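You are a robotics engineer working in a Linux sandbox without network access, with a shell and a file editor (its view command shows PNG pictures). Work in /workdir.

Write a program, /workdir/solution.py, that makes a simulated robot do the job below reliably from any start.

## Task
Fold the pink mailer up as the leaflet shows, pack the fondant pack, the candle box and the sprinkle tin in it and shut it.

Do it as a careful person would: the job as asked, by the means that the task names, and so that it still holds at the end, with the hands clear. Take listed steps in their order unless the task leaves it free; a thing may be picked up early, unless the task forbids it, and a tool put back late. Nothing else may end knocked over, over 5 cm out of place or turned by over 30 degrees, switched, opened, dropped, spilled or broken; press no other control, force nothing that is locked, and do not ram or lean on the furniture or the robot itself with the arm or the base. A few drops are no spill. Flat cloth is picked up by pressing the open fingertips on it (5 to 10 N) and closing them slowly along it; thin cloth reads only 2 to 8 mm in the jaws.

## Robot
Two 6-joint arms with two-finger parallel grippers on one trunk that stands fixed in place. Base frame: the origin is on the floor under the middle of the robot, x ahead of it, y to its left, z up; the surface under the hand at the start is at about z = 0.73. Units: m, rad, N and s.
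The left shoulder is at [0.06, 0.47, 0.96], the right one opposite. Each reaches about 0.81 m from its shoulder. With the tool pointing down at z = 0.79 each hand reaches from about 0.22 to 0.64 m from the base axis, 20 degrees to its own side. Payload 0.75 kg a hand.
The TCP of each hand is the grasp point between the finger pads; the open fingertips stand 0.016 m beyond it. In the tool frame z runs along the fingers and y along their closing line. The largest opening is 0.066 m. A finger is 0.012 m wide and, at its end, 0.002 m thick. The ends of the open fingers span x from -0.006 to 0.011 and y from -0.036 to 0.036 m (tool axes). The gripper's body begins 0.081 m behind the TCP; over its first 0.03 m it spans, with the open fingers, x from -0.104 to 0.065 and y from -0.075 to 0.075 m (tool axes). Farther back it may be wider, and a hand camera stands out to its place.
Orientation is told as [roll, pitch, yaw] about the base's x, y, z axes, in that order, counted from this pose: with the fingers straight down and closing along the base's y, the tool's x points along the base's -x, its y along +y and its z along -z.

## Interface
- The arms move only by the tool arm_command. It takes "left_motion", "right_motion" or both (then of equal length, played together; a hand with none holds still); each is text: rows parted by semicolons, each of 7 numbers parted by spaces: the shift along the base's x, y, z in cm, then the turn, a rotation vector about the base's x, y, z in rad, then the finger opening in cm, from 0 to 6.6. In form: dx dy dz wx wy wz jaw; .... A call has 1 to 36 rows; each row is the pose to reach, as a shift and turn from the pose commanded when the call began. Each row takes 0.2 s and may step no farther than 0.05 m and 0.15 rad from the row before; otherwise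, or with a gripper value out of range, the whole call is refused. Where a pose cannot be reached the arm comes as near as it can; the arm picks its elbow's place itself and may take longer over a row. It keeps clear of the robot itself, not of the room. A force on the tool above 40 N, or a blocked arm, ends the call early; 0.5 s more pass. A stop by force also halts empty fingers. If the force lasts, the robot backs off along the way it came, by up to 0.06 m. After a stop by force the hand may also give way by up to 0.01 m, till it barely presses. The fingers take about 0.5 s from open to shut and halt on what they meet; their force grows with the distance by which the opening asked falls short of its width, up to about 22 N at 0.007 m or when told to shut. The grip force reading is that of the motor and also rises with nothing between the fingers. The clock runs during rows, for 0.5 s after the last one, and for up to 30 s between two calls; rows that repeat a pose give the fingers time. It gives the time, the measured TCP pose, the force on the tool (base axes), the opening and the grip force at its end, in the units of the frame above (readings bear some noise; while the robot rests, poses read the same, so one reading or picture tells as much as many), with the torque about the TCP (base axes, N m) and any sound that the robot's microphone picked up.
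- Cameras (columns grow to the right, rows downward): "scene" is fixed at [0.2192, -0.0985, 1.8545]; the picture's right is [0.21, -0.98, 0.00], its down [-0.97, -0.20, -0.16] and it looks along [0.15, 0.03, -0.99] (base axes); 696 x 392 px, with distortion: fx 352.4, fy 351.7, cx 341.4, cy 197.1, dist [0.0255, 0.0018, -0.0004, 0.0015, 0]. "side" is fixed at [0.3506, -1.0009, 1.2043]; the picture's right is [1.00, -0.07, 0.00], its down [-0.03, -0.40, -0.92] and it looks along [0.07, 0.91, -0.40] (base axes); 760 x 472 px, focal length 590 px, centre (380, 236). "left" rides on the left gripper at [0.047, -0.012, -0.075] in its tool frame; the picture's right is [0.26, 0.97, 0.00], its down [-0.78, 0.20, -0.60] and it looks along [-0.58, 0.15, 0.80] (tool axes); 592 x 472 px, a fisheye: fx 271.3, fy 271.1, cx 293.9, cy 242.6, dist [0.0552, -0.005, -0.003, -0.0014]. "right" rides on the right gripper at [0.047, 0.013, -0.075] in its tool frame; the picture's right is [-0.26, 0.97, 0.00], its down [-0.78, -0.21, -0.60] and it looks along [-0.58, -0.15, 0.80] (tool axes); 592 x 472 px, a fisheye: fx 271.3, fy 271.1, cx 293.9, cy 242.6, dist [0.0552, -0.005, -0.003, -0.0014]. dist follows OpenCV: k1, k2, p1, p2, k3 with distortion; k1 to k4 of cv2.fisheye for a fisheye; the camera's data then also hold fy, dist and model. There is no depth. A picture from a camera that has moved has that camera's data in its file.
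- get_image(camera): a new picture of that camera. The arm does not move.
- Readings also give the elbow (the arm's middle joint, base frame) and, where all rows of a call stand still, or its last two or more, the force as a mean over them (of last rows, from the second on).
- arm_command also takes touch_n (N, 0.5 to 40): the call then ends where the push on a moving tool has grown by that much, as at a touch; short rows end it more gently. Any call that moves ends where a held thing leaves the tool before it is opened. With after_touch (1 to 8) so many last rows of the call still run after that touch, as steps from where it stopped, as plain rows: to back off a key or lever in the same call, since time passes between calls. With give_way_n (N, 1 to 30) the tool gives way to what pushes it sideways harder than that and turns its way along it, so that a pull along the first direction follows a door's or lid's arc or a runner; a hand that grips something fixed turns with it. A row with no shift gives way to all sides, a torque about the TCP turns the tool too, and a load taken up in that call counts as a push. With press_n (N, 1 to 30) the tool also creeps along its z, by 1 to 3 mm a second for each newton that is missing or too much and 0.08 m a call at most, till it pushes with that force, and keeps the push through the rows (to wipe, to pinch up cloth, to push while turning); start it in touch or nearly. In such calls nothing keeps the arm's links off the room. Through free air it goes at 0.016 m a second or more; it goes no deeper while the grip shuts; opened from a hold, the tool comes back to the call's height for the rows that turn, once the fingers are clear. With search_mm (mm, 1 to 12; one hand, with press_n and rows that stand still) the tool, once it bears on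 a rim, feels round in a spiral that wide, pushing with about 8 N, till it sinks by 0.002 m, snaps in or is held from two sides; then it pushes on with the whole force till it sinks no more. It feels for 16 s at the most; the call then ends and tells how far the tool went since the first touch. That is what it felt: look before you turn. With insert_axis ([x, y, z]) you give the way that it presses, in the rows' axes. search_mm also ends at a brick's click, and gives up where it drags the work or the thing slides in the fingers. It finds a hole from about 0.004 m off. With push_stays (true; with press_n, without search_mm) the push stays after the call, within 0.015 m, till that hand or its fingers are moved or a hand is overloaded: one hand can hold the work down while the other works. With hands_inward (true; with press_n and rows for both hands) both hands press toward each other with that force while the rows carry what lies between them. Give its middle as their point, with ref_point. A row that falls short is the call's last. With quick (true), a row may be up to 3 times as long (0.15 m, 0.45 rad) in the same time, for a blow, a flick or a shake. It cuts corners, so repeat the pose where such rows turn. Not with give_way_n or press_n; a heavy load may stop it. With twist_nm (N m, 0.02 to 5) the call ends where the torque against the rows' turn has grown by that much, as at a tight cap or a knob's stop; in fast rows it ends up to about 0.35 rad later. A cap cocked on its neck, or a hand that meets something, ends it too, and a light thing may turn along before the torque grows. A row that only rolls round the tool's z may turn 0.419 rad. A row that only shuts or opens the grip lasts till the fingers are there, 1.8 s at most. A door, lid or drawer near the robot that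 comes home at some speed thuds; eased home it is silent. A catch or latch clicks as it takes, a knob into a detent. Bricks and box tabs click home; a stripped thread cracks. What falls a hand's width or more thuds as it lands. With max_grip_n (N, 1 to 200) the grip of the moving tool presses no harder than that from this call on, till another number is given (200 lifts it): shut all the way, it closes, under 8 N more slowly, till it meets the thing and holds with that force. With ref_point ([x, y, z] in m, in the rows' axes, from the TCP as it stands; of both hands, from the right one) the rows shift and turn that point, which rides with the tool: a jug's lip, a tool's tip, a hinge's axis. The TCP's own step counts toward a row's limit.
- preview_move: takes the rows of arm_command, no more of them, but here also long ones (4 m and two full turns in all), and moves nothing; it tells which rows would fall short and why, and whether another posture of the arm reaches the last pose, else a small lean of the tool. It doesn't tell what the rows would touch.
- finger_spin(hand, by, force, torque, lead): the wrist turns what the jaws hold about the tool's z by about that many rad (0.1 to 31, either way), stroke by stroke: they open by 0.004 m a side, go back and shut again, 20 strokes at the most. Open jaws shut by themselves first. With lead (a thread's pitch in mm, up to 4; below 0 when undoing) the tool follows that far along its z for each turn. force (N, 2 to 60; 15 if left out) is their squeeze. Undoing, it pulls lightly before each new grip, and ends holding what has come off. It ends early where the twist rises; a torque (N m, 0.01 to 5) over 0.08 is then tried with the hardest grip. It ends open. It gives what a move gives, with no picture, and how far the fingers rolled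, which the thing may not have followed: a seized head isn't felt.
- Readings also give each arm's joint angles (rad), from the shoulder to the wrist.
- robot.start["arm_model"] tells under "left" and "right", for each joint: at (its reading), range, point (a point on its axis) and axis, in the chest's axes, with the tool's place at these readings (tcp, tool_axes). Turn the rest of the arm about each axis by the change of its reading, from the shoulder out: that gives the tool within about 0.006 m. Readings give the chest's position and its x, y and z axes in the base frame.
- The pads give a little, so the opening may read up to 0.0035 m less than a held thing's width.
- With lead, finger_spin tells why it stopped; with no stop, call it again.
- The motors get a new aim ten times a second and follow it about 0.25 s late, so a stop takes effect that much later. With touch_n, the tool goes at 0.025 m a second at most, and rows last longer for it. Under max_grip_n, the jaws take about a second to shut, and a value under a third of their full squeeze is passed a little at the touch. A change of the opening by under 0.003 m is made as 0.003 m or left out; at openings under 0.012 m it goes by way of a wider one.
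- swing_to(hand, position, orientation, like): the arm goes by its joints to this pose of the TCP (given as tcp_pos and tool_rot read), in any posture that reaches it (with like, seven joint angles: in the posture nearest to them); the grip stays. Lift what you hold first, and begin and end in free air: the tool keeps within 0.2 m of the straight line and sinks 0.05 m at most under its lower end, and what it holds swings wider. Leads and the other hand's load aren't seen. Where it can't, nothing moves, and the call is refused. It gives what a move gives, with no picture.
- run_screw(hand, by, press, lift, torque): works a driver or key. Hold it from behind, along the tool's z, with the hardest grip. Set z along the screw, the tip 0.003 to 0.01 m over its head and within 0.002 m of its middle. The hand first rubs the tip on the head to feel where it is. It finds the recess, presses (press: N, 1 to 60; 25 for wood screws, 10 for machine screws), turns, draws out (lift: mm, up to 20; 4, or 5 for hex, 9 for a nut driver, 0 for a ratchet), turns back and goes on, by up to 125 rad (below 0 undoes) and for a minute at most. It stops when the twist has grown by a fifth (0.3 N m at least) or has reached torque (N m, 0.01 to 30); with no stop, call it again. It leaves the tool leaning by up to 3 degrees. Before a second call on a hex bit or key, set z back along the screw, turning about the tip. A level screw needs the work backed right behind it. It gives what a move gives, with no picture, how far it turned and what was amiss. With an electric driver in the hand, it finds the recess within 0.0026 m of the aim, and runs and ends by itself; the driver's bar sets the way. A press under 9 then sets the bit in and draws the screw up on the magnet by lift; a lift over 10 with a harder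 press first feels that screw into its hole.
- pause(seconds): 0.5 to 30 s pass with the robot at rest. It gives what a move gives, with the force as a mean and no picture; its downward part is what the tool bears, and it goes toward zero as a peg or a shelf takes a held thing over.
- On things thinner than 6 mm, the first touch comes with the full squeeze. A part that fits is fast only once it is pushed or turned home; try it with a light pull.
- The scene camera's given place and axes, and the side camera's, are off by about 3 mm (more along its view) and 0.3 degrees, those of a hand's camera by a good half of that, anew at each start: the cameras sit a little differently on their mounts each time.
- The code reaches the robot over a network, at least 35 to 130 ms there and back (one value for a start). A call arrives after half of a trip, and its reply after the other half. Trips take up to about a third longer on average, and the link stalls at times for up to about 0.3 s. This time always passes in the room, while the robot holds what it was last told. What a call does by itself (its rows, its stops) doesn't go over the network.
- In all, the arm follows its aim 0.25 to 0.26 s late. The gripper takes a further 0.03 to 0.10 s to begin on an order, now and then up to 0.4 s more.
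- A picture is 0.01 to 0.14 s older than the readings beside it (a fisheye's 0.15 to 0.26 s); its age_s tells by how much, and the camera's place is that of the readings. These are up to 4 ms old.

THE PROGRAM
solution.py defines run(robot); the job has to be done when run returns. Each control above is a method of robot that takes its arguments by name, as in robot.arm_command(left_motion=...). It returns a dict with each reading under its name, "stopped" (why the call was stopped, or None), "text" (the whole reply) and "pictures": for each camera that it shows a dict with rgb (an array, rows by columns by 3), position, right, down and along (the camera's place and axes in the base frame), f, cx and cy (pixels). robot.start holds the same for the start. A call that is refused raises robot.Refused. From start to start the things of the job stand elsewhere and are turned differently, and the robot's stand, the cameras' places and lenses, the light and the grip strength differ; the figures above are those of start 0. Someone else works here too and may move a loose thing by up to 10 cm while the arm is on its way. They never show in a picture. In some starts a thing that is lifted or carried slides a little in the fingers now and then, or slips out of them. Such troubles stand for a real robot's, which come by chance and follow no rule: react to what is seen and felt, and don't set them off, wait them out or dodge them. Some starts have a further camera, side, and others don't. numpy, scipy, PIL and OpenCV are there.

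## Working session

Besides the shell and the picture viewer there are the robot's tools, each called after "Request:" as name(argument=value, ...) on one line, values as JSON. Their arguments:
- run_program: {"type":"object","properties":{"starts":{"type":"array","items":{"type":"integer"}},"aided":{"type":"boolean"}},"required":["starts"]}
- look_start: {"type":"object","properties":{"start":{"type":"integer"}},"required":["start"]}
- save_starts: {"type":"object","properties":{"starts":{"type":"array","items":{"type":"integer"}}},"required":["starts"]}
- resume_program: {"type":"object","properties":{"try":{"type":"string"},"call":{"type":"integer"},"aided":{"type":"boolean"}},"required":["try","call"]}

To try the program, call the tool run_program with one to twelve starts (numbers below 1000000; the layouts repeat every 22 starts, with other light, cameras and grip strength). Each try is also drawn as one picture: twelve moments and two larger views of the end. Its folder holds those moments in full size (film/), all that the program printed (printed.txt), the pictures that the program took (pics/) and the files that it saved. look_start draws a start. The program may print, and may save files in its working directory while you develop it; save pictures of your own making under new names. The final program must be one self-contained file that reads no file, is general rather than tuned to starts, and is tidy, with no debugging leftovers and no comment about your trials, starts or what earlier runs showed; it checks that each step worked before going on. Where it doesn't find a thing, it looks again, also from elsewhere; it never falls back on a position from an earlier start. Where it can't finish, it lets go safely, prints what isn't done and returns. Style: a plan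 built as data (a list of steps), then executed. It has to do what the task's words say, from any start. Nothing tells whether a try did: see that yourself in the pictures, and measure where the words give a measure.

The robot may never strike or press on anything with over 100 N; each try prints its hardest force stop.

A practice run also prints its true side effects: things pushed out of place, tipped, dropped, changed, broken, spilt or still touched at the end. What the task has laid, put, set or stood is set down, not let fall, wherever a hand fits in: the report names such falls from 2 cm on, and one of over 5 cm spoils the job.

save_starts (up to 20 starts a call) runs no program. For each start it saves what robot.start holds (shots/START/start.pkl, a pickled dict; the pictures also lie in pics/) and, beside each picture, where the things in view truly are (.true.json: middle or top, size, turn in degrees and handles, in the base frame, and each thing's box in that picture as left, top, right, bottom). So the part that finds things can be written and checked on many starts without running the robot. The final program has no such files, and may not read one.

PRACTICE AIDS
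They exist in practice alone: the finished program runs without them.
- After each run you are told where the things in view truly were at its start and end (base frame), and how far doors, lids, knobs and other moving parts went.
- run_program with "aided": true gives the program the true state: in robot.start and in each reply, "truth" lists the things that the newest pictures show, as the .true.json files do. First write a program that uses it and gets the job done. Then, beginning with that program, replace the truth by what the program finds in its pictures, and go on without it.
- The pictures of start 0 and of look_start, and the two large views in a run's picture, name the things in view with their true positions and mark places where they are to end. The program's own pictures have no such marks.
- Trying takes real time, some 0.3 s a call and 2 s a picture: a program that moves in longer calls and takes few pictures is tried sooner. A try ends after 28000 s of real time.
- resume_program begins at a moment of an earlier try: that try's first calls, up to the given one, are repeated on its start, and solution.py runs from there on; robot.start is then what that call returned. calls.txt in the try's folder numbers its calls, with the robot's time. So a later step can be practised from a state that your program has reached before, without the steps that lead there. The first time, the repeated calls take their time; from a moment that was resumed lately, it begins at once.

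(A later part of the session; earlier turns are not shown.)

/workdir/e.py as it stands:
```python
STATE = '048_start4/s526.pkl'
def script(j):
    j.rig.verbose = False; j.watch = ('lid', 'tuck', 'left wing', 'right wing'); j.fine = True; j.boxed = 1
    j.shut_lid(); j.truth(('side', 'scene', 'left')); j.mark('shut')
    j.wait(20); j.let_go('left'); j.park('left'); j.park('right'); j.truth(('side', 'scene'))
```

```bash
        require(self.measure(ear, 5, 104) > 80, 'the %s is not folded in' % ear)

    def lift_inner_wall(self, side):
        def at(point, degrees):
            return pose(point, lean(out, ramp(degrees, (20, 7), (80, 15))), U, ramp(degrees, (25, OPEN), (70, 0.02)), finger=out)

        out, inner = SIDES[side] * V, side + ' inner'
        self.raise_edge(inner, -0.005, 0.2445 * out[1], 0.007 * out, at, lambda d: ramp(d, (15, 10), (45, 7), (75, 5)), 50)
        self.tracker.loosen(0, 0, (side + ' top', side + ' outer'), 2)
        self.shift('right', 0.03 * out + 0.03 * W, stay=2)
        self.measure(inner, 3, 36)

    def raise_outer_wall(self, side):
        """Lifts the flap's far edge, gets under it and swings the whole flap up."""
        def at(degrees, clear=0.0):
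            folds = {outer: degrees, inner: bent + 8 * (clear == 0)}
            slope = max(degrees + top + bent, 65)
            point = self.spot(inner, -0.01, 0.2445 * out[1], -HALF, folds) - 0.016 * lean(out, 90 - slope) + (0.002 + clear) * out
            point[2] = max(point[2], 0.005)
            return self.tag(pose(point, lean(out - 0.3 * U, ramp(degrees, (20, 44), (60, 30))), U), **folds)

        def edge_is_up():
            return self.spot(inner, 0, 0.2445 * out[1])[2] > 0.017

        out, outer, inner = SIDES[side] * V, side + ' outer', side + ' inner'
        if not edge_is_up():
            self.lift_inner_wall(side)
        require(edge_is_up(), 'the %s wall slipped off the finger' % inner)
        now, top, bent = (self.tracker.angle(side + panel) for panel in (' outer', ' top', ' inner'))
        first = at(now, 0.015)
        self.travel('right', moved(first, 0.05 * W))
        self.look('right')
        self.go('right', first, free=True, stay=1)
        self.go('right', *(at(d) for d in np.linspace(now, 88, 10)), pace=0.01)
        self.wait(6)
        self.go('right', *(at(d, 0.008) for d in np.linspace(88, 45, 5)), pace=0.015)
        self.tracker.loosen(0.003, 1.5, (side + ' top', inner), 6)
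        self.shift('right', 0.04 * out, stay=2)
        require(self.measure(outer, 2, 58) > 33, 'the %s wall did not come up' % outer)

    def on_inner_wall(self, side, angles, reach, tilt, jaw, push=ZERO, clear=0.0):
        """The pose with the inside fingertip so far down the inner wall, for the angles of its three creases."""
        out, folds = SIDES[side] * V, dict(zip((side + ' outer', side + ' top', side + ' inner'), angles))
        point = self.spot(side + ' inner', -0.018, (0.173 + reach) * out[1], -HALF - 0.002 - clear, folds)
        return self.tag(pose(point, lean(out, tilt), U, jaw, push[0] * out + push[1] * W, -out), **folds)

    def crease_wall_top(self, side):
        """Bends the stiff crease at the top of the outer wall, pressing just beyond it."""
        def at(angles, push=ZERO, clear=0.0):
            return self.on_inner_wall(side, angles, 0.012, 30, 0, push, clear)

        now = vec(*(self.tracker.angle(side + panel) for panel in (' outer', ' top', ' inner')))
        first = at(now, clear=0.02)
        self.travel('right', moved(first, 0.02 * SIDES[side] * V))
        self.look('right')
        self.go('right', first, free=True, stay=1)
        self.rig.trim('right')
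        self.go('right', *(at((d, now[1] + 5, now[2] + 5), (-1.5, 0)) for d in np.linspace(now[0], 89, 6)), pace=0.006)
        self.go('right', at((89, 20, 30), (-4, -3)), at((89, 45, 32), (-3, -6)), pace=0.002, stay=1)
        self.probe()
        self.go('right', at((88, 80, 34), (0, -9)), pace=0.002, stay=1)
        self.wait(8)
        self.go('right', at((88, 70, 30)), at((80, 50, 22), clear=0.004), at((50, 40, 20), clear=0.015), pace=0.005)
        self.tracker.expect(side + ' outer', 48, 6)
        self.tracker.expect(side + ' inner', 19, 3)
        self.tracker.loosen(0.003, 1.5)
        self.shift('right', 0.04 * SIDES[side] * V + 0.02 * W, stay=2)
        require(self.measure(side + ' top', 5, 60) > 30, 'the top of the %s wall is not bent' % side)

    def roll_wall_over(self, side):
        """Pushes the inner wall over with one finger, squeezes it to the outer one and presses its tabs home."""
        def at(angles, tilt, jaw, clear=0.0):
            return self.on_inner_wall(side, angles, 0.057, tilt, jaw, ZERO, clear)

        out, clicks = SIDES[side] * V, self.rig.clicks
        now = vec(*(self.tracker.angle(side + panel) for panel in (' outer', ' top', ' inner')))
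        first = at(now, 30, OPEN, clear=0.015)
        self.travel('right', moved(first, 0.02 * out))
        self.look('right')
        self.go('right', first, *(at((d, now[1] + 5, now[2] + 5), 30, OPEN) for d in np.linspace(now[0], 87, 4)), pace=0.012)
        pinch = pose(vec(-0.018, 0.09 * out[1], 0.017), W, U)
        self.go('right', at((87, 70, 25), 30, OPEN), at((87, 78, 42), 24, OPEN), at((88, 82, 55), 12, 0.053),
                moved(pinch, -0.014 * out - 0.002 * W)._replace(jaw=0.038), pace=0.006)
        self.go('right', moved(pinch, -0.006 * out)._replace(jaw=0.022), moved(pinch, 0.004 * W), stay=2, pace=0.002)
        self.probe()
        low = moved(pinch, -0.004 * W)
        self.go('right', pinch, low._replace(push=-16 * W), stay=3)
        self.probe()
        self.go('right', low, low._replace(jaw=0.03), stay=3)
        self.shift('right', 0.1 * W, stay=1)
        self.tracker.loosen(0.003, 1.5)
        require(self.rig.clicks >= clicks + 2, 'the tabs of the %s wall did not click home' % side)
        for panel, degrees in ((' outer', 90), (' top', 86), (' inner', 94), (' front ear', 90), (' back ear', 90)):
            self.tracker.expect(side + panel, degrees, 1.5)
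        self.tracker.expect('front', 88, 2)
        self.tracker.expect('back', 90, 1)

    # ------------------------------------------------------------ the goods

    def grips(self, name):
        """The ways to take a good by its long sides, with the hand leaning along it."""
        x, y, yaw = self.goods[name]
        tip = vec(x, y, self.support(x, y) + 0.007)
        for hand in HANDS:
            shoulder = self.rig.arms[hand].chain.points[1] - tip
            is_round = GOODS[name].length == GOODS[name].width
            for angle in math.atan2(shoulder[1], shoulder[0]) + vec(0, 0.6, -0.6) if is_round else (yaw, yaw + math.pi):
                yield hand, pose(tip, lean(turn(W, angle) @ U, PACKING_LEAN), W, OPEN)

    def pick(self, name):
        """Takes a good up. Gives the hand that holds it."""
        rig, good = self.rig, GOODS[name]
        self.find_goods(name)
        for _ in range(5):
            hand, grip = rig.easiest(list(self.grips(name)))
            self.park(other(hand))
            rig.travel(hand, moved(grip, 0.055 * W - 0.01 * grip.rot[:, 2]))
            expected, seen = self.goods[name], self.sight(rig.view(hand), name)
            if seen is None:
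                self.park(hand)
                self.find_goods(name)
                continue
            self.goods[name] = seen
            self.note_obstacles()
            if np.linalg.norm(seen[:2] - expected[:2]) < 0.012:
                break
        else:
            raise Failed('the %s does not stay where it is seen' % name)
        grip = min((p for h, p in self.grips(name) if h == hand), key=lambda p: apart(p, grip)[1])
        rig.move(hand, [moved(grip, 0.024 * W)], pace=0.015, stay=2, free=True)
        seen = self.sight(rig.view(hand), name)
        require(seen is None or np.linalg.norm(seen[:2] - grip.tip[:2]) < 0.007, 'the %s has been moved' % name)
        rig.move(hand, [grip], pace=0.008, stay=1)
        rig.move(hand, [grip._replace(jaw=0)], stay=6, max_grip_n=5)
        self.probe()
        self.require_load(hand, name)
        along = grip.rot.T @ unit(grip.rot[:, 2] * (1, 1, 0))
        rig.arms[hand].load = np.array([(*(TIP + k * (good.length - 0.03) / 2 * along), 0.018) for k in (-1, 0, 1)])
        rig.move(hand, [moved(rig.goal(hand), 0.04 * W)], pace=0.015)
        self.require_load(hand, name)
        return hand

    def require_load(self, hand, name):
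        require(abs(self.rig.arms[hand].gap - GOODS[name].width) < 0.008, 'the %s is not in the hand' % name)

    def pack(self, name, v, layer):
        """Sets a good down in the box, so far to the left and on so many others."""
        hand, good = self.pick(name), GOODS[name]
        down = pose(vec(0.006, v, 2 * HALF + layer * GOODS_HEIGHT + 0.007), lean(-U, PACKING_LEAN), W)
        above = moved(down, (0.1 - down.tip[2]) * W - 0.012 * U)
        self.travel(hand, above)
        self.require_load(hand, name)
        self.look(hand)
        self.go(hand, moved(down, 0.045 * W - 0.004 * U), moved(down, 0.012 * W), pace=0.015, stay=1, free=True)
        self.go(hand, down._replace(push=-1.5 * W), pace=0.004, stay=2)
        self.probe()
        free = down._replace(jaw=good.width + 0.006)
        self.go(hand, free, stay=3, max_grip_n=200)
        self.rig.arms[hand].load = np.zeros((0, 4))
        self.go(hand, moved(free, 0.025 * W), above._replace(jaw=free.jaw), pace=0.015, stay=2)
        self.tracker.loosen(0.002, 1)
        self.look(hand)
        top = 2 * HALF + (layer + 1) * GOODS_HEIGHT
        seen = self.tracker.sight(self.rig.view(hand), good, TABLE + top)
        require(seen is not None, 'the %s does not show in the box' % name)
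        self.packed[name] = self.local(pose(vec(*seen[:2], TABLE + top), W, U)).tip
        self.note_obstacles()

    # ------------------------------------------------------------ the lid

    def crease_tuck(self, hand):
        """Pinches the tuck flap by its side and swings it over."""
        def at(degrees, jaw=0.0, depth=0.018):
            point, beyond = (self.spot('tuck', 0.2467 + r, (0.078 - depth) * out[1], 0, {'tuck': degrees}) for r in (0.046, 1))
            return self.tag(pose(point, out, beyond - point, jaw), tuck=degrees)

        out, now = SIDES[hand] * V, self.tracker.angle('tuck')
        self.travel(hand, at(now, 0.03, -0.04))
        self.look(hand)
        self.go(hand, at(now, 0.03), pace=0.02, stay=1, free=True)
        self.go(hand, at(now), stay=2)
        self.go(hand, *(at(d) for d in np.linspace(now, 140, 15)), pace=0.008)
        self.wait(8)
        self.go(hand, *(at(d) for d in np.linspace(140, 80, 7)), pace=0.012)
        self.go(hand, at(80, 0.025), stay=2)
        self.go(hand, at(80, 0.025, -0.05), pace=0.02, stay=1)
        self.tracker.loosen(0.003, 1.5, ('lid', hand + ' wing'), 4)
        require(self.measure('tuck', 3, 92) > 62, 'the tuck flap is not folded')

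    def crease_wing(self, hand):
        """Pushes the wing next to the hand round, far enough that it springs back to square."""
        def at(degrees, clear=0.0):
            folds = {wing: degrees, 'lid': lid + (clear == 0) * ramp(degrees, (0, 0), (25, 5), (90, 0), (150, -5))}
            point, beyond = (self.spot(wing, 0.174, 0.127 * s, w, folds) for w in (-HALF - 0.003 - clear, 1))
            wrist = lean(turn(W, s * ramp(degrees, (0, -18), (60, 0), (150, 24)) * DEG) @ (s * V), 72)
            return self.tag(pose(point, wrist, W, 0, (clear == 0) * 2.5 * unit(beyond - point)), **folds)

        s, wing = SIDES[hand], hand + ' wing'
        now, lid = self.tracker.angle(wing), self.tracker.angle('lid')
        start, to = at(now, 0.012), 156 if now < 70 else 164
        self.travel(hand, moved(start, -0.05 * start.rot[:, 2]))
        self.look(hand)
        self.go(hand, start, *(at(d) for d in np.linspace(now, to, 12)), pace=0.01)
        self.wait(8)
        self.go(hand, *(at(d, 0.006) for d in np.linspace(to, 75, 6)), pace=0.012)
        self.tracker.loosen(0.003, 1.5, ['lid'], 4)
        self.shift(hand, 0.05 * s * V, stay=2)
        require(self.measure(wing, 5, 105) > 87, 'the %s is not square' % wing)

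    def shut_lid(self):
        """Brings the lid down under one finger, while the other bends the tuck flap in to pass the front wall."""
        def at(lid, tuck, behind, ahead, clear=0.0):
            folds = {'lid': lid, 'tuck': tuck}
            back = self.spot('lid', 0.2467 - behind, -0.03, -HALF - clear, folds)
            front = self.spot('tuck', 0.2467 + ahead, -0.03, -HALF - clear, folds)
            return self.tag(pose((back + front) / 2, np.cross(back - front, V), -V, np.linalg.norm(back - front)), **folds)

        def on_lid(lid, behind, push):
            point = self.spot('lid', 0.2467 - behind, -0.03, -HALF, {'lid': lid})
            return self.tag(pose(point, W, -V, OPEN, -push * W, U), lid=lid, tuck=ramp(lid, (60, 105), (90, 90)))

        lid, tuck = self.tracker.angle('lid'), self.tracker.angle('tuck')
        first = at(lid, tuck, 0.022, 0.04, 0.007)
        self.travel('right', moved(first, -0.05 * first.rot[:, 2]))
        self.look('right')
        self.go('right', first, free=True, stay=1)
        self.rig.trim('right')
        self.go('right', *(at(ramp(f, (0, lid), (1, 48)), ramp(f, (.2, tuck), (.9, 119)), ramp(f, (.2, .022), (.9, .034)),
                              ramp(f, (.2, .04), (.9, .034))) for f in np.linspace(0, 1, 9)), pace=0.006, stay=1)
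        self.probe()
        self.go('right', at(56, 119, 0.036, 0.033), at(68, 114, 0.038, 0.03), pace=0.004, stay=1)
        self.probe()
        self.go('right', on_lid(70, 0.038, 2), on_lid(80, 0.036, 3), on_lid(90, 0.035, 4), pace=0.004, stay=1)
        self.go('right', on_lid(90, 0.035, 12), stay=2)
        self.wait(6)
        self.shift('right', 0.13 * W, pace=0.015, stay=1)
        self.wait(3)
        self.tracker.expect('tuck', 88, 8)
        require(self.measure('lid', 35, 91) > 86, 'the lid does not stay shut')

    def probe(self):
        pass

    def tag(self, p, **folds):
        return p
E
cat > src/p5.py <<'E'


# ---------------------------------------------------------------- the plan

Hold = namedtuple('Hold', 'hand take release arguments', defaults=(Job.let_go, ()))
Step = namedtuple('Step', 'name stand hold work arguments', defaults=((),))

FOR_BACK_WALL = Hold('left', Job.hold_flap, arguments=(-0.048, 0.125, 41))
ON_OUTER_WALL = Hold('left', Job.hold_flap, arguments=(-0.005, 0.14, 41))
ON_INNER_WALL = Hold('left', Job.hold_flap, arguments=(-0.01, 0.2, 35))
BY_BACK_WALL = Hold('left', Job.hold_back_wall, Job.let_go_of_back_wall)
ON_FINISHED_WALL = Hold('left', Job.hold_finished_wall)
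ON_LEFT_RIDGE, ON_RIGHT_RIDGE = (Hold(hand, Job.hold_ridge) for hand in HANDS)

# For each stage, the places of the mailer (x, y, yaw in degrees) where both arms can work, the best first, given its
# present yaw. The blank turns easily only while it is flat, so it keeps its yaw till its front wall stands.
FLAT_YAWS = (-16, -3, 10)
ROWS = np.arange(-0.27, -0.331, -0.005)
STANDS = {
    'back wall': lambda yaw: [(0.35 - 0.0017 * yaw - dx, y, yaw) for y in ROWS for dx in (0, 0.015, 0.03)],
    'front wall': lambda yaw: [(0.4 + 0.001 * yaw - dx, y, yaw) for y in ROWS for dx in (0, 0.008)],
    'right ears': lambda _: [(0.4 - 0.002 * more, y, 10 + more) for y in ROWS for more in (0, 6, 12)],
    'right wall': lambda _: [(0.4 - dx, y, 35 - 100 * dx) for y in ROWS[:6] for dx in (0, 0.015, 0.03)],
    'left side': lambda _: [(0.36, y, 193) for y in (-0.21, -0.22)],
    'packing': lambda _: [(x, y, 300) for x, y in ((.32, -.13), (.32, -.145), (.305, -.15), (.3, -.16), (.3, -.168))],
    'lid': lambda _: [(0.335, y, 353) for y in (-0.175, -0.185)]}

PLAN = [
    Step('find the mailer and the goods', None, None, Job.survey),
    Step('lift the back wall', 'back wall', FOR_BACK_WALL, Job.lift_back_wall),
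    Step('fold the back wall up', 'back wall', ON_INNER_WALL, Job.crease_back_wall),
    Step('lift the front wall', 'front wall', ON_OUTER_WALL, Job.lift_front_wall),
    Step('fold the front wall up', 'front wall', ON_INNER_WALL, Job.crease_front_wall),
    Step('fold the right back ear in', 'right ears', ON_OUTER_WALL, Job.crease_ear, ('right', 'back')),
    Step('fold the right front ear in', 'right ears', ON_OUTER_WALL, Job.crease_ear, ('right', 'front')),
    Step('raise the right wall', 'right wall', ON_OUTER_WALL, Job.raise_outer_wall, ('right',)),
    Step('bend the top of the right wall', 'right wall', BY_BACK_WALL, Job.crease_wall_top, ('right',)),
    Step('roll the right wall over', 'right wall', BY_BACK_WALL, Job.roll_wall_over, ('right',)),
    Step('fold the left back ear in', 'left side', ON_FINISHED_WALL, Job.crease_ear, ('left', 'back')),
    Step('fold the left front ear in', 'left side', ON_FINISHED_WALL, Job.crease_ear, ('left', 'front')),
    Step('raise the left wall', 'left side', ON_FINISHED_WALL, Job.raise_outer_wall, ('left',)),
    Step('bend the top of the left wall', 'left side', ON_FINISHED_WALL, Job.crease_wall_top, ('left',)),
    Step('roll the left wall over', 'left side', ON_FINISHED_WALL, Job.roll_wall_over, ('left',)),
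    Step('pack the fondant pack', 'packing', None, Job.pack, ('fondant pack', -0.029, 0)),
    Step('pack the candle box', 'packing', None, Job.pack, ('candle box', 0.029, 0)),
    Step('pack the sprinkle tin', 'packing', None, Job.pack, ('sprinkle tin', 0, 1)),
    Step('fold the tuck flap', 'lid', ON_RIGHT_RIDGE, Job.crease_tuck, ('left',)),
    Step('fold the left wing', 'lid', ON_RIGHT_RIDGE, Job.crease_wing, ('left',)),
    Step('fold the right wing', 'lid', ON_LEFT_RIDGE, Job.crease_wing, ('right',)),
    Step('shut the lid', 'lid', ON_LEFT_RIDGE, Job.shut_lid)]


class Foreman:
    """Carries the plan out: brings the mailer to each step's stand, has it held, and repeats what did not work."""
    TRIES = 6
    REACH = 0.708                               # of the left hand's fingertips on the table, from its shoulder

    def __init__(self, job):
        self.job, self.stand = job, None

    def gap_to_board(self, place):
        job = self.job
        x = job.tracker.x.copy()
        x[[0, 1, 3]] = place
        rots, shifts, _ = BLANK.place(x)
        points = np.einsum('nij,nj->ni', rots[BLANK.owner], BLANK.points) + shifts[BLANK.owner]
        board = block(vec(*job.board[:2], TABLE), (*BOARD[:2], 0.03), job.board[2])
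        return (points @ board[:, :3].T - board[:, 3]).max(1).min()

    def best_place(self, step):
        """The first of the stand's places that is well clear of the board, or else the clearest."""
        def merit(place):
            beyond = 0
            if step.hold and step.hold.take is Job.hold_flap:
                tip = self.job.placed(pose(vec(*step.hold.arguments[:2], 0), W, U), place).tip
                beyond = max(0, np.linalg.norm((tip - self.job.rig.arms['left'].chain.points[1])[:2]) - self.REACH)
            return min(self.gap_to_board(place), 0.025) - 10 * beyond

        return max((vec(x, y, yaw * DEG) for x, y, yaw in STANDS[step.stand](self.job.place[2] / DEG)), key=merit)

    def release(self):
        job = self.job
        if job.holding:
            job.holding.release(job, job.holding.hand)
            job.holding = None

    def bring_to_stand(self, step):
        job = self.job
        for _ in range(6):
            yaw, flat = job.place[2] / DEG, job.tracker.angle('back') < 5
            if flat and not FLAT_YAWS[0] < yaw < FLAT_YAWS[2]:
                self.release()
                if np.linalg.norm(job.place[:2] - (0.355, -0.3)) > 0.04:
                    job.drag(0.355, -0.3)
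                job.swivel(FLAT_YAWS[1] * DEG)
                continue
            if not self.stand or self.stand[0] != step.stand:
                self.stand = step.stand, self.best_place(step)
            place, by_wall = self.stand[1], job.tracker.angle('front') > 55 and step.stand != 'front wall'
            slack = (0.012, 0.012, 5 * DEG if by_wall else np.inf)
            if np.all(abs(job.place - place) < np.multiply(slack, 2 if job.holding else 1)):
                return
            self.release()
            job.park('left')
            job.carry(place) if by_wall else job.drag(*place[:2])
        raise Failed('the mailer cannot be brought to where the arms can work on it')

    def do(self, step):
        job = self.job
        if step.stand:
            self.bring_to_stand(step)
        if step.hold != job.holding:
            self.release()
            if step.hold:
                job.park(other(step.hold.hand))
                step.hold.take(job, step.hold.hand, *step.hold.arguments)
                job.holding = step.hold
        step.work(job, *step.arguments)

    def carry_out(self, plan):
        """Gives the steps that are left undone."""
        self.job.withdraw()
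        for k, step in enumerate(plan):
            for tried in range(self.TRIES):
                try:
                    if tried:
                        self.job.withdraw()
                        self.job.find_mailer()
                    self.do(step)
                    break
                except (Failed, self.job.rig.robot.Refused) as trouble:
                    print('%s: %s' % (step.name, trouble))
            else:
                return plan[k:]
        self.release()
        return []


def run(robot):
    job = Job(robot)
    undone = Foreman(job).carry_out(PLAN)
    job.withdraw()
    print('Not done: ' + ', '.join(step.name for step in undone) if undone else 'The mailer is packed and shut.')
E
python3 - <<'E'
s=open('/workdir/src/p1.py').read()
s=s.replace("from collections import namedtuple\n","from collections import namedtuple\nfrom functools import partial\n")
open('/workdir/src/p1.py','w').write(s)
s=open('/workdir/src/p3.py').read()
s=s.replace("self.gap, self.force = reply[self.name + '_finger_gap'], np.array(reply[self.name + '_ft_force'])","self.gap, self.squeeze = reply[self.name + '_finger_gap'], reply[self.name + '_finger_force']\n        self.force = np.array(reply[self.name + '_ft_force'])  # DEV")
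s=s.replace("def anchor(self, hand):","def anchor(self, hand, lift=0.01):").replace("arm.tcp + 0.01 * W","arm.tcp + lift * W")
open('/workdir/src/p3.py','w').write(s)
E
```

```text
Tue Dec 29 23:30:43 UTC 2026
```

```bash
cd /workdir && ls && cat build.sh && wc -l src/*.py && cat src/p1.py
```

```text
__pycache__
an1.py
an2.py
an3.py
build.sh
build0.sh
build1.sh
c1.py
c2.py
camlib.py
chk.py
crop.py
e.py
feas.py
film.py
fit0.py
g1.py
g2.py
kin.py
last.sh
lay.py
lib0.py
lib1.py
lib2.py
log.txt
mock.py
model.py
mont.py
o2.py
o3.py
o4.py
o_b.txt
o_f.txt
off.py
opt.py
opt_ear.py
ov.py
pics
rec.pkl
runs
shots
solution.py
src
src_ctx6
start0
t1.py
t2.py
t3.py
top.py
v
cd /workdir; cat src/p1.py src/p2.py src/p3.py src/p4.py src/dev.py e.py > solution.py; python3 -m py_compile solution.py
   87 src/dev.py
  230 src/p1.py
  261 src/p2.py
  252 src/p3.py
  642 src/p4.py
  143 src/p5.py
 1615 total
"""Folds the pink mailer up, packs the three goods in it and shuts it.

Places on the mailer are given in its own frame: u towards the lid, v to its left, w up from the table.
"""
import math
from collections import namedtuple
from functools import partial

import cv2
import numpy as np
from scipy.ndimage import map_coordinates
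from scipy.spatial.transform import Rotation

DEG = math.pi / 180
TABLE = 0.730
HALF = 0.0014                                   # half the card's thickness
OPEN = 0.066
TIP = np.array([0.004, 0, 0.016])               # midway between the fingertips, in the tool frame
DOWN = np.diag([-1.0, 1, -1])
U, V, W = np.eye(3)
ZERO = np.zeros(3)
HANDS = ('left', 'right')

Good = namedtuple('Good', 'length width hues saturation')
GOODS = {'candle box': Good(0.085, 0.045, (195, 235), 0.25), 'fondant pack': Good(0.075, 0.046, (68, 125), 0.22),
         'sprinkle tin': Good(0.05, 0.05, (39, 58), 0.46)}
GOODS_HEIGHT = 0.017
BOARD = np.array([0.065, 0.14, 0.008])          # half the width and length, and the height, of the board under the goods


class Failed(Exception):
    """A step could not be brought about."""


# ---------------------------------------------------------------- geometry

def vec(*values):
    return np.array(values, float)


def unit(v):
    return np.asarray(v, float) / np.linalg.norm(v)


def cos_sin(degrees):
    return math.cos(degrees * DEG), math.sin(degrees * DEG)


def turn(axis, angle):
    """The rotation about a unit axis."""
    k = np.array([[0, -axis[2], axis[1]], [axis[2], 0, -axis[0]], [-axis[1], axis[0], 0]])
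    return np.eye(3) + math.sin(angle) * k + (1 - math.cos(angle)) * k @ k


def from_rotvec(v):
    return Rotation.from_rotvec(v).as_matrix()


def to_rotvec(rot):
    return Rotation.from_matrix(rot).as_rotvec()


def nearest_rotation(columns):
    a, _, b = np.linalg.svd(np.array(columns, float).T)
    return a @ b


def lean(towards, degrees):
    """The direction that leans from the vertical towards a level one."""
    c, s = cos_sin(degrees)
    return c * W + s * unit(towards)


def tool_axes(wrist, eye):
    """The tool's orientation with the wrist, and the camera, to these sides of the fingertips."""
    z = -unit(wrist)
    x = unit(eye - z * (eye @ z))
    return np.c_[x, np.cross(z, x), z]


# ---------------------------------------------------------------- the blank

def blank_panels():
    """Name: (parent, a point of the crease, its axis, outline), as the blank lies flat."""
    def box(u0, u1, v0, v1):
        return [(u0, v0), (u1, v0), (u1, v1), (u0, v1)]

    def corner(v, first):
        return [(0.292 + 0.022 * c, v + 0.022 * s) for c, s in (cos_sin(first + 30 * k) for k in range(4))]

    ear = np.array([(.0625, .09), (.0625, .141), (.066, .145), (.114, .145), (.128, .12), (.1305, .09)])
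    wing = np.array([(.135, .082), (.139, .102), (.148, .117), (.162, .131), (.183, .146), (.218, .146), (.24, .082)])
    inner = np.array([(-.0565, .173), (.0565, .173), (.054, .2445), (-.054, .2445)])
    tuck = [(.2467, -.078)] + corner(-.056, -90) + corner(.056, 0) + [(.2467, .078)]
    panels = {'base': (None, ZERO, V, box(-.059, .059, -.093, .093)),
              'front': ('base', -.059 * U, V, box(-.132, -.059, -.09, .09)),
              'back': ('base', .059 * U, -V, box(.059, .132, -.09, .09)),
              'lid': ('back', .132 * U, -V, box(.132, .2467, -.082, .082)),
              'tuck': ('lid', .2467 * U, -V, tuck)}
    for side, s in (('left', 1), ('right', -1)):
        panels.update({
            side + ' front ear': ('front', s * .09 * V, s * U, ear * (-1, s)),
            side + ' back ear': ('back', s * .09 * V, s * U, ear * (1, s)),
            side + ' wing': ('lid', s * .082 * V, s * U, wing * (1, s)),
            side + ' outer': ('base', s * .093 * V, s * U, box(-.0598, .0598, s * .093, s * .1663)),
            side + ' top': (side + ' outer', s * .1663 * V, s * U, box(-.0565, .0565, s * .1663, s * .173)),
            side + ' inner': (side + ' top', s * .173 * V, s * U, inner * (1, s))})
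    return panels


class Blank:
    """The blank as jointed slabs. Its state is x, y, z, yaw, pitch, roll and the angle of each crease."""

    def __init__(self):
        self.panels = blank_panels()
        self.names = list(self.panels)
        self.index = {name: 5 + k for k, name in enumerate(self.names) if k}
        self.size = 5 + len(self.names)
        self.moved_by = np.zeros((len(self.names), self.size))
        self.planes = np.tile([0, 0, 1, HALF], (len(self.names), 12, 1))
        self.planes[:, 1, 2] = -1
        self.plane_is_cut = np.zeros((len(self.names), 12), bool)
        samples = []
        for k, (name, (parent, _, _, outline)) in enumerate(self.panels.items()):
            self.moved_by[k, :6] = 1
            if parent:
                self.moved_by[k] = self.moved_by[self.names.index(parent)]
                self.moved_by[k, 5 + k] = 1
            creases = [(p, axis) for n, (owner, p, axis, _) in self.panels.items() if owner and name in (n, owner)]
            corners = np.c_[np.array(outline), np.zeros(len(outline))]
            for e, (a, b) in enumerate(zip(corners, np.roll(corners, -1, 0))):
                out = np.cross(unit(b - a), W)
                out *= np.sign(out @ (a - corners.mean(0)))
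                cut = all(np.linalg.norm(np.cross((a + b) / 2 - p, axis)) > 1e-4 for p, axis in creases)
                self.planes[k, 2 + e] = *out, out @ a
                self.plane_is_cut[k, 2 + e] = cut
                count = max(1, int(np.linalg.norm(b - a) / 0.004))
                for point in a + (b - a) * (np.arange(count)[:, None] + 0.5) / count:
                    if not (point[0] < -.13 and abs(point[1]) < .012):      # the thumb notch
                        samples.append((k, point, out))
        self.owner, self.points, self.outward = (np.array(column) for column in zip(*samples))

    def place(self, x):
        """Each panel's rotation and shift, and the twist (axis, shift at the origin) of each state variable."""
        rot, origin = np.eye(3), x[:3]
        twists = [np.r_[ZERO, axis] for axis in np.eye(3)]
        for axis, angle in zip((W, V, U), x[3:6]):
            twists.append(np.r_[rot @ axis, np.cross(origin, rot @ axis)])
            rot = rot @ turn(axis, angle)
        rots, shifts = [rot], [origin]
        for name in self.names[1:]:
            parent, point, axis, _ = self.panels[name]
            rot, shift = rots[self.names.index(parent)], shifts[self.names.index(parent)]
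            fold = turn(axis, x[self.index[name]])
            twists.append(np.r_[rot @ axis, np.cross(rot @ point + shift, rot @ axis)])
            rots.append(rot @ fold)
            shifts.append(shift + rot @ (point - fold @ point))
        return np.array(rots), np.array(shifts), np.array(twists)

    def cast(self, rots, shifts, origin, rays):
        """How far each ray goes till it meets the card, and whether it meets a pink face there."""
        depth, pink = np.full(len(rays), np.inf), np.zeros(len(rays), bool)
        for planes, is_cut, rot, shift in zip(self.planes, self.plane_is_cut, rots, shifts):
            slope = rays @ (rot @ planes[:, :3].T) + 1e-12
            reach = (planes[:, 3] - planes[:, :3] @ ((origin - shift) @ rot)) / slope
            entries = np.where(slope < 0, reach, -np.inf)
            entry = entries.max(1)
            hit = (entry > 0) & (entry < np.where(slope > 0, reach, np.inf).min(1)) & (entry < depth)
            depth[hit], pink[hit] = entry[hit], ~is_cut[entries[hit].argmax(1)]
        return depth, pink


BLANK = Blank()


# ---------------------------------------------------------------- the arms

class Chain:
    """The kinematics of one arm."""
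    JOINTS = [0, 1, 3, 4, 5, 6]

    def __init__(self, model, chest):
        self.home, self.points, self.axes, self.limits = (
            np.array(model[key], float)[self.JOINTS] for key in ('at', 'point', 'axis', 'range'))
        self.points += chest
        self.axes /= np.linalg.norm(self.axes, axis=1)[:, None]
        self.tcp, self.rot = np.array(model['tcp']) + chest, nearest_rotation(model['tool_axes'])

    def joints(self, q):
        """The TCP, the tool's axes, and each joint's point and axis."""
        rot, shift, points, axes = np.eye(3), ZERO, [], []
        for point, axis, angle in zip(self.points, self.axes, q - self.home):
            points.append(rot @ point + shift)
            axes.append(rot @ axis)
            step = turn(axis, angle)
            rot, shift = rot @ step, shift + rot @ (point - step @ point)
        return rot @ self.tcp + shift, rot @ self.rot, np.array(points), np.array(axes)

    def forward(self, q):
        return self.joints(q)[:2]

    def jacobian(self, q):
        tcp, rot, points, axes = self.joints(q)
        return tcp, rot, np.vstack([np.cross(axes, tcp - points).T, axes.T])

    def inverse(self, tcp, rot, q, damping=1e-5, steps=40):
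        q = np.array(q, float)
        for _ in range(steps):
            now, rot_now, jac = self.jacobian(q)
            error = np.r_[tcp - now, to_rotvec(rot @ rot_now.T)]
            if np.abs(error).max() < 1e-5:
                break
            step = jac.T @ np.linalg.solve(jac @ jac.T + damping * np.eye(6), error)
            q += step * min(1, 0.4 / np.abs(step).max())
        return q

    def posture(self, tcp, rot):
        """Joint angles for a pose, elbow up and forearm not upside down; None if it is out of reach."""
        wrist = tcp - 0.2 * rot[:, 2] - self.points[1]
        ahead = self.points[4] - self.points[1]
        waist = self.home[0] + math.atan2(wrist[1], wrist[0]) - math.atan2(ahead[1], ahead[0])
        for roll in (0, 2, -2):
            q = self.inverse(tcp, rot, [waist, 0.4, 1.3, 0, 1.3, waist + roll], 1e-4, 80)
            if (math.cos(q[3]) * np.sign(q[4]) < -0.6) != (q[4] < 0):
                q[3:] = q[3] + math.pi, -q[4], q[5] + math.pi
            q = self.inverse(tcp, rot, (q + math.pi) % (2 * math.pi) - math.pi)
            within = np.all(q > self.limits[:, 0]) and np.all(q < self.limits[:, 1])
            if within and np.linalg.norm(self.forward(q)[0] - tcp) < 1e-3:
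                return q
        return None
```

```bash
cd /workdir && cat src/p2.py
```

```text
# ---------------------------------------------------------------- seeing

class View:
    """One picture, with what is needed to match the blank to it."""

    def __init__(self, camera, picture, arm=None):
        self.camera, self.picture, self.rgb = camera, picture, picture['rgb']
        self.rot = nearest_rotation([picture[key] for key in ('right', 'down', 'along')])
        self.position = np.array(picture['position'], float)
        self.chain = arm and arm.chain
        if arm:                                 # a hand's camera is kept in the tool frame
            self.q = arm.q.copy()
            self.rot, self.position = arm.rot.T @ self.rot, arm.rot.T @ (self.position - arm.tcp)
        colour = cv2.GaussianBlur(self.rgb.astype(np.float32), (0, 0), 0.7) + 4
        self.light = colour.mean(2)
        self.hue, self.saturation, _ = cv2.split(cv2.cvtColor(colour - 4, cv2.COLOR_RGB2HSV))
        self.pinkness = (colour[..., 0] + colour[..., 2] - 2 * colour[..., 1]) / (3 * self.light)
        pink = (self.pinkness > 0.09) & (self.light > 60)
        level = np.percentile(self.light[pink], 75) if pink.sum() > 200 else 150
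        dark = cv2.morphologyEx((self.light < 0.42 * level).astype(np.uint8), cv2.MORPH_OPEN, np.ones((7, 7), np.uint8))
        self.hidden = cv2.dilate(dark, np.ones((5, 5), np.uint8))

    def pixels(self, local):
        """Where points given in the camera's frame show."""
        p = self.picture
        x, y, z = np.moveaxis(local, -1, 0)
        if p.get('model') == 'fisheye':
            r = np.hypot(x, y) + 1e-12
            angle = np.arctan2(r, z)
            scale = angle * np.polyval([*p['dist'][::-1], 1], np.minimum(angle, 1.3) ** 2) / r
            a, b = scale * x, scale * y
        else:
            a, b = x / z, y / z
            if 'dist' in p:
                k1, k2, p1, p2, k3 = p['dist']
                r2 = a * a + b * b
                scale = np.polyval([k3, k2, k1, 1], r2)
                a, b = (a * scale + 2 * p1 * a * b + p2 * (r2 + 2 * a * a),
                        b * scale + p1 * (r2 + 2 * b * b) + 2 * p2 * a * b)
        return np.stack([p['f'] * a + p['cx'], p.get('fy', p['f']) * b + p['cy']], -1)

    def rays(self, pixels):
        """The unit rays through pixels, in the camera's frame."""
        p = self.picture
        guess = (pixels - (p['cx'], p['cy'])) / p['f']
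        for _ in range(6):
            r = np.linalg.norm(guess, axis=-1, keepdims=True) + 1e-12
            angle = r if p.get('model') == 'fisheye' else np.arctan(r)
            rays = np.concatenate([guess / r * np.sin(angle), np.cos(angle)], -1)
            guess = guess + 0.9 * (pixels - self.pixels(rays)) / p['f']
        return rays

    def sample(self, image, pixels, outside):
        return map_coordinates(image, [pixels[..., 1], pixels[..., 0]], order=1, cval=outside, output=np.float32)


Fit = namedtuple('Fit', 'hits misses')           # of the outline's points that should show


class Tracker:
    """A Kalman filter over the blank's state, the arms' joint offsets and the cameras' mounting errors."""

    def __init__(self):
        n = BLANK.size
        self.offsets = {'left': slice(n, n + 6), 'right': slice(n + 6, n + 12)}
        self.mounts = {name: slice(n + 12 + 6 * k, n + 18 + 6 * k) for k, name in enumerate((*HANDS, 'scene'))}
        self.x = np.zeros(n + 30)
        self.x[2] = TABLE + HALF
        self.cov = np.diag(np.r_[.02, .02, 2e-4, .1, 2e-3, 2e-3, [3e-3] * (n - 6), ([.015] * 3 + [.04] * 3) * 2,
                                 ([.0015] * 3 + [.003] * 3) * 2, [.003, .003, .006], [.005] * 3] ** 2)

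    def angle(self, panel):
        return self.x[BLANK.index[panel]] / DEG

    def doubt(self, panel):
        return math.sqrt(self.cov[BLANK.index[panel], BLANK.index[panel]]) / DEG

    def reset(self, i, value, spread):
        self.x[i], self.cov[i], self.cov[:, i] = value, 0, 0
        self.cov[i, i] = spread ** 2

    def expect(self, panel, degrees, spread):
        self.reset(BLANK.index[panel], degrees * DEG, spread * DEG)

    def loosen(self, shift=0.0, yaw=0.0, panels=(), degrees=0.0):
        """Allows for the blank's having slid, turned or bent by about that much."""
        self.cov[[0, 1, 3], [0, 1, 3]] += vec(shift, shift, yaw * DEG) ** 2
        for panel, i in BLANK.index.items():
            self.cov[i, i] += ((degrees if panel in panels else 1) * DEG) ** 2

    def arm_moved(self, hand):
        self.cov[self.offsets[hand], self.offsets[hand]] += np.eye(6) * 0.003 ** 2

    def calibrate(self, view):
        """Finds how a hand's camera is mounted, from the outline of the open fingers."""
        def shown(places, error):
            return view.pixels((places - view.position - error[:3]) @ from_rotvec(error[3:]) @ view.rot)

        edges = [((-.0009, .0325, .0152), (.01, 0, 0)), ((-.0009, .0325, .0152), (-.0031, 0, -.018)),
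                 ((.0091, .0336, .0152), (.0039, .0059, -.017))]
        corner, way = (np.repeat(np.r_[a, np.multiply(a, (1, -1, 1))], 4, 0) for a in zip(*edges))
        points = corner + way * np.tile([.2, .4, .6, .8], 6)[:, None]
        middle = np.sign(points) * (0, .034, 0) + (.005, 0, .008)
        mount = self.mounts[view.camera]
        error, prior = np.zeros(6), np.linalg.inv(self.cov[mount, mount])
        for span in (14, 14, 8, 4, 3):
            pixels = shown(points, error)
            normal = (shown(points + 0.01 * way, error) - pixels)[:, ::-1] * (1, -1)
            normal *= (np.sign(np.sum(normal * (pixels - shown(middle, error)), 1)) / np.linalg.norm(normal, axis=1))[:, None]
            jac = np.stack([np.sum(normal * (shown(points, error + d) - pixels), 1) for d in 1e-5 * np.eye(6)], 1) / 1e-5
            steps = np.arange(-span, span, 0.25)
            light = view.sample(view.light, pixels[:, None] + steps[:, None] * normal[:, None], 0)
            rise = light[:, 6:] - light[:, :-6]
            off = steps[3:-3][rise.argmax(1)]
            weight = (rise.max(1) > 15) / (1 + (3 * off / span) ** 2)
            info = prior + jac.T * weight @ jac
            error += np.linalg.solve(info, jac.T @ (weight * off) - prior @ error)
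        self.x[mount], self.cov[mount, mount] = error, np.linalg.inv(info)

    def touch(self, arm, point, height):
        """Takes in that a point of the tool is at this height."""
        tcp, rot, jac = arm.chain.jacobian(arm.q + arm.offsets)
        row = np.zeros(len(self.x))
        row[self.offsets[arm.name]] = jac[2] + np.cross(rot @ point, W) @ jac[3:]
        gain = self.cov @ row / (row @ self.cov @ row + 0.0004 ** 2)
        self.x += gain * (height - (tcp + rot @ point)[2])
        self.cov -= np.outer(gain, row @ self.cov)

    def camera(self, view, x=None):
        """The camera's true axes and place, and the twist that each state variable gives it."""
        x = self.x if x is None else x
        twists, origin, frame = np.zeros((len(x), 6)), ZERO, np.eye(3)
        if view.chain:
            origin, frame, points, axes = view.chain.joints(view.q + x[self.offsets[view.camera]])
            twists[self.offsets[view.camera]] = np.c_[axes, np.cross(points, axes)]
        error = x[self.mounts[view.camera]]
        position = origin + frame @ (view.position + error[:3])
        twists[self.mounts[view.camera]] = np.block([[0 * frame, frame.T], [frame.T, np.cross(position, frame.T)]])
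        return frame @ from_rotvec(error[3:]) @ view.rot, position, twists

    def outline(self, view, x):
        """The pixels where pink should end, the outward direction there, and how the state moves them along it."""
        rots, shifts, twists = BLANK.place(x)
        cam, origin, cam_twists = self.camera(view, x)
        rot = rots[BLANK.owner]
        points = np.einsum('nij,nj->ni', rot, BLANK.points) + shifts[BLANK.owner]
        outward, face = np.einsum('nij,nj->ni', rot, BLANK.outward), rot[:, :, 2]
        points += face * HALF * np.sign(np.sum(face * (origin - points), 1))[:, None]
        local = (points - origin) @ cam
        pixels = view.pixels(local)
        slope = np.stack([view.pixels(local + 1e-5 * axis) - pixels for axis in cam], -1) / 1e-5
        along = np.einsum('nij,nj->ni', slope, np.cross(face, outward))
        normal = along[:, ::-1] * (1, -1) / np.linalg.norm(along, axis=1, keepdims=True)
        normal *= np.sign(np.einsum('ni,nij,nj->n', normal, slope, outward))[:, None]
        size = view.rgb.shape[1::-1]
        ids = np.flatnonzero((local[:, 2] > 0.02) & np.all((pixels > 4) & (pixels < np.array(size) - 5), 1))
        probes = np.concatenate([pixels[ids] + k * normal[ids] for k in (-2.5, -0.4, 1, 2.5)])
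        depth, pink = (a.reshape(4, -1) for a in BLANK.cast(rots, shifts, origin, view.rays(probes) @ cam.T))
        in_sight = depth[1] > np.linalg.norm(local[ids], axis=1) - 0.008
        ids = ids[in_sight & pink[0] & pink[1] & ~pink[2] & ~pink[3]]
        gradient = np.einsum('ni,nij->nj', normal[ids], slope[ids])
        lever = np.c_[np.cross(points[ids], gradient), gradient]
        jac = -lever @ cam_twists.T
        jac[:, :BLANK.size] = lever @ twists.T * BLANK.moved_by[BLANK.owner[ids]]
        return pixels[ids], normal[ids], jac

    def match(self, view, x, share):
        """Seeks the edge of the pink near each outline pixel: how far off it is, and how far it was sought."""
        pixels, normal, jac = self.outline(view, x)
        span = np.clip(2.5 * share * np.sqrt(np.sum(jac @ self.cov * jac, 1)), 3, 40)
        steps = np.arange(-2 * int(span.max(initial=3)) - 4, 2 * int(span.max(initial=3)) + 5) / 2
        line = pixels[:, None] + steps[:, None] * normal[:, None]
        pink, hidden = view.sample(view.pinkness, line, 0), view.sample(view.hidden, line, 1) > 0
        drop, steep = pink[:, :-8] - pink[:, 8:], pink[:, 3:-5] - pink[:, 5:-3]
        steps = steps[4:-4]
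        good = (drop > 0.05) & (pink[:, :-8] > 0.07) & ~hidden[:, :-8] & ~hidden[:, 8:] & (abs(steps) <= span[:, None])
        score = good * (drop + 2 * steep) * (1 - 0.3 * (steps / span[:, None]) ** 2)
        shown = ~hidden[:, hidden.shape[1] // 2]
        return np.where(score.max(1) > 0, steps[score.argmax(1)], np.nan), span, jac, shown

    def update(self, *views):
        """Fits the state to pictures."""
        prior, x = np.linalg.inv(self.cov), self.x.copy()
        for share in (1, 0.7, 0.5, 0.3, 0.2, 0.1, 0.05, 0):
            off, span, jac, shown = (np.concatenate(a) for a in zip(*(self.match(v, x, share) for v in views)))
            found = ~np.isnan(off)
            step = np.zeros(len(x))
            for _ in range(4):
                scale = span[found] / 3
                weight = 1 / (1 + ((off[found] - jac[found] @ step) / scale) ** 2) ** 2 / (4 * scale)
                info = prior + jac[found].T * weight @ jac[found]
                step = np.linalg.solve(info, jac[found].T @ (weight * off[found]) + prior @ (self.x - x))
            x += step
        self.x, self.cov = x, np.linalg.inv(info)
        return Fit(np.sum(shown & (abs(off) < 1.6)), np.sum(shown & ~(abs(off) < 1.6)))

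    def choose(self, views, guesses):
        """Fits the state from several guesses, each a change to the tracker, and keeps the one that fits best."""
        before, tried = (self.x, self.cov), []
        for guess in guesses:
            self.x, self.cov = (a.copy() for a in before)
            guess()
            tried.append((self.update(*views), self.x, self.cov))
        fit, self.x, self.cov = max(tried, key=lambda t: t[0].hits - t[0].misses)
        return fit

    def search(self, view):
        """Finds the blank anywhere on the table, folded as it is known to be."""
        cam, origin, _ = self.camera(view)
        cell = 0.005
        grid = np.stack(np.meshgrid(np.arange(-.15, .95, cell), np.arange(-.85, .55, cell), [TABLE], indexing='ij'), -1)[:, :, 0]
        pixels = view.pixels((grid - origin) @ cam)
        vote = np.where(view.sample(view.pinkness, pixels, 0) > 0.06, 1, -1) * (view.sample(view.hidden, pixels, 1) == 0)
        best = (-np.inf, None)
        for yaw in self.x[3] + np.arange(-90, 91, 3) * DEG:
            x = self.x.copy()
            x[3] = yaw
            rots, shifts, _ = BLANK.place(x)
            shape = np.zeros((141, 141), np.uint8)
            for (_, _, _, outline), rot, shift in zip(BLANK.panels.values(), rots, shifts):
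                rays = np.array(outline) @ rot[:, :2].T + shift - origin
                flat = (origin + rays * (TABLE - origin[2]) / rays[:, 2:] - x[:3])[:, 1::-1]
                cv2.fillConvexPoly(shape, np.round(flat / cell + 70).astype(np.int32), 1)
            rim = cv2.dilate(shape, np.ones((9, 9), np.uint8))
            scores = cv2.matchTemplate(vote.astype(np.float32), 2 * shape.astype(np.float32) - rim, cv2.TM_CCORR) / rim.sum()
            row, column = np.unravel_index(scores.argmax(), scores.shape)
            best = max(best, (scores.max(), (*grid[row + 70, column + 70, :2], yaw)))
        for i, value, spread in zip((0, 1, 3), best[1], (0.01, 0.01, 4 * DEG)):
            self.reset(i, value, spread)

    def sight(self, view, good, top):
        """Seeks a good whose top is at this height. Gives its place (x, y, yaw), if it shows whole."""
        cam, origin, _ = self.camera(view)
        coloured = (view.hue > good.hues[0]) & (view.hue < good.hues[1]) & (view.saturation > good.saturation) & (view.light > 35)
        rays = view.rays(np.argwhere(coloured)[:, ::-1].astype(float)) @ cam.T
        rays = rays[rays[:, 2] < -0.4]
        points = (origin + rays * (top - origin[2]) / rays[:, 2:])[:, :2]
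        points = points[(points[:, 0] > 0.12) & (points[:, 0] < 0.72)]
        if len(points) < 25:
            return None
        some = points[::1 + len(points) // 400]
        middle = some[np.sum(np.linalg.norm(some[:, None] - some, axis=2) < 0.04, 1).argmax()]
        for radius in (0.08, 0.065, np.hypot(good.length, good.width) / 2 + 0.008):
            near = points[np.linalg.norm(points - middle, axis=1) < radius]
            middle = np.percentile(near, (3, 97), axis=0).mean(0)
        angles = np.arange(72) * 5 * DEG
        normals = np.c_[np.cos(angles), np.sin(angles)]
        extent = np.percentile(near @ normals.T, 99.7, axis=0)
        shrink, basis, fits = GOODS_HEIGHT / (origin[2] - top + GOODS_HEIGHT), np.c_[normals, np.ones(72)], []
        for yaw in np.arange(180) * DEG:
            shape = good.length / 2 * abs(np.cos(angles - yaw)) + good.width / 2 * abs(np.sin(angles - yaw))
            if good.length == good.width:
                shape = np.full(72, good.width / 2)
            sides = shrink * np.maximum(0, normals @ (origin[:2] - middle) - shape)
            (x, y, bias), misfit = np.linalg.lstsq(basis, extent - shape - sides, rcond=None)[:2]
            fits.append((math.sqrt(misfit[0] / 72), abs(bias), x, y, yaw))
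        misfit, bias, *place = min(fits)
        self.last = misfit, bias  # DEV
        return np.array(place) if misfit < 0.0023 and bias < 0.005 else None
```

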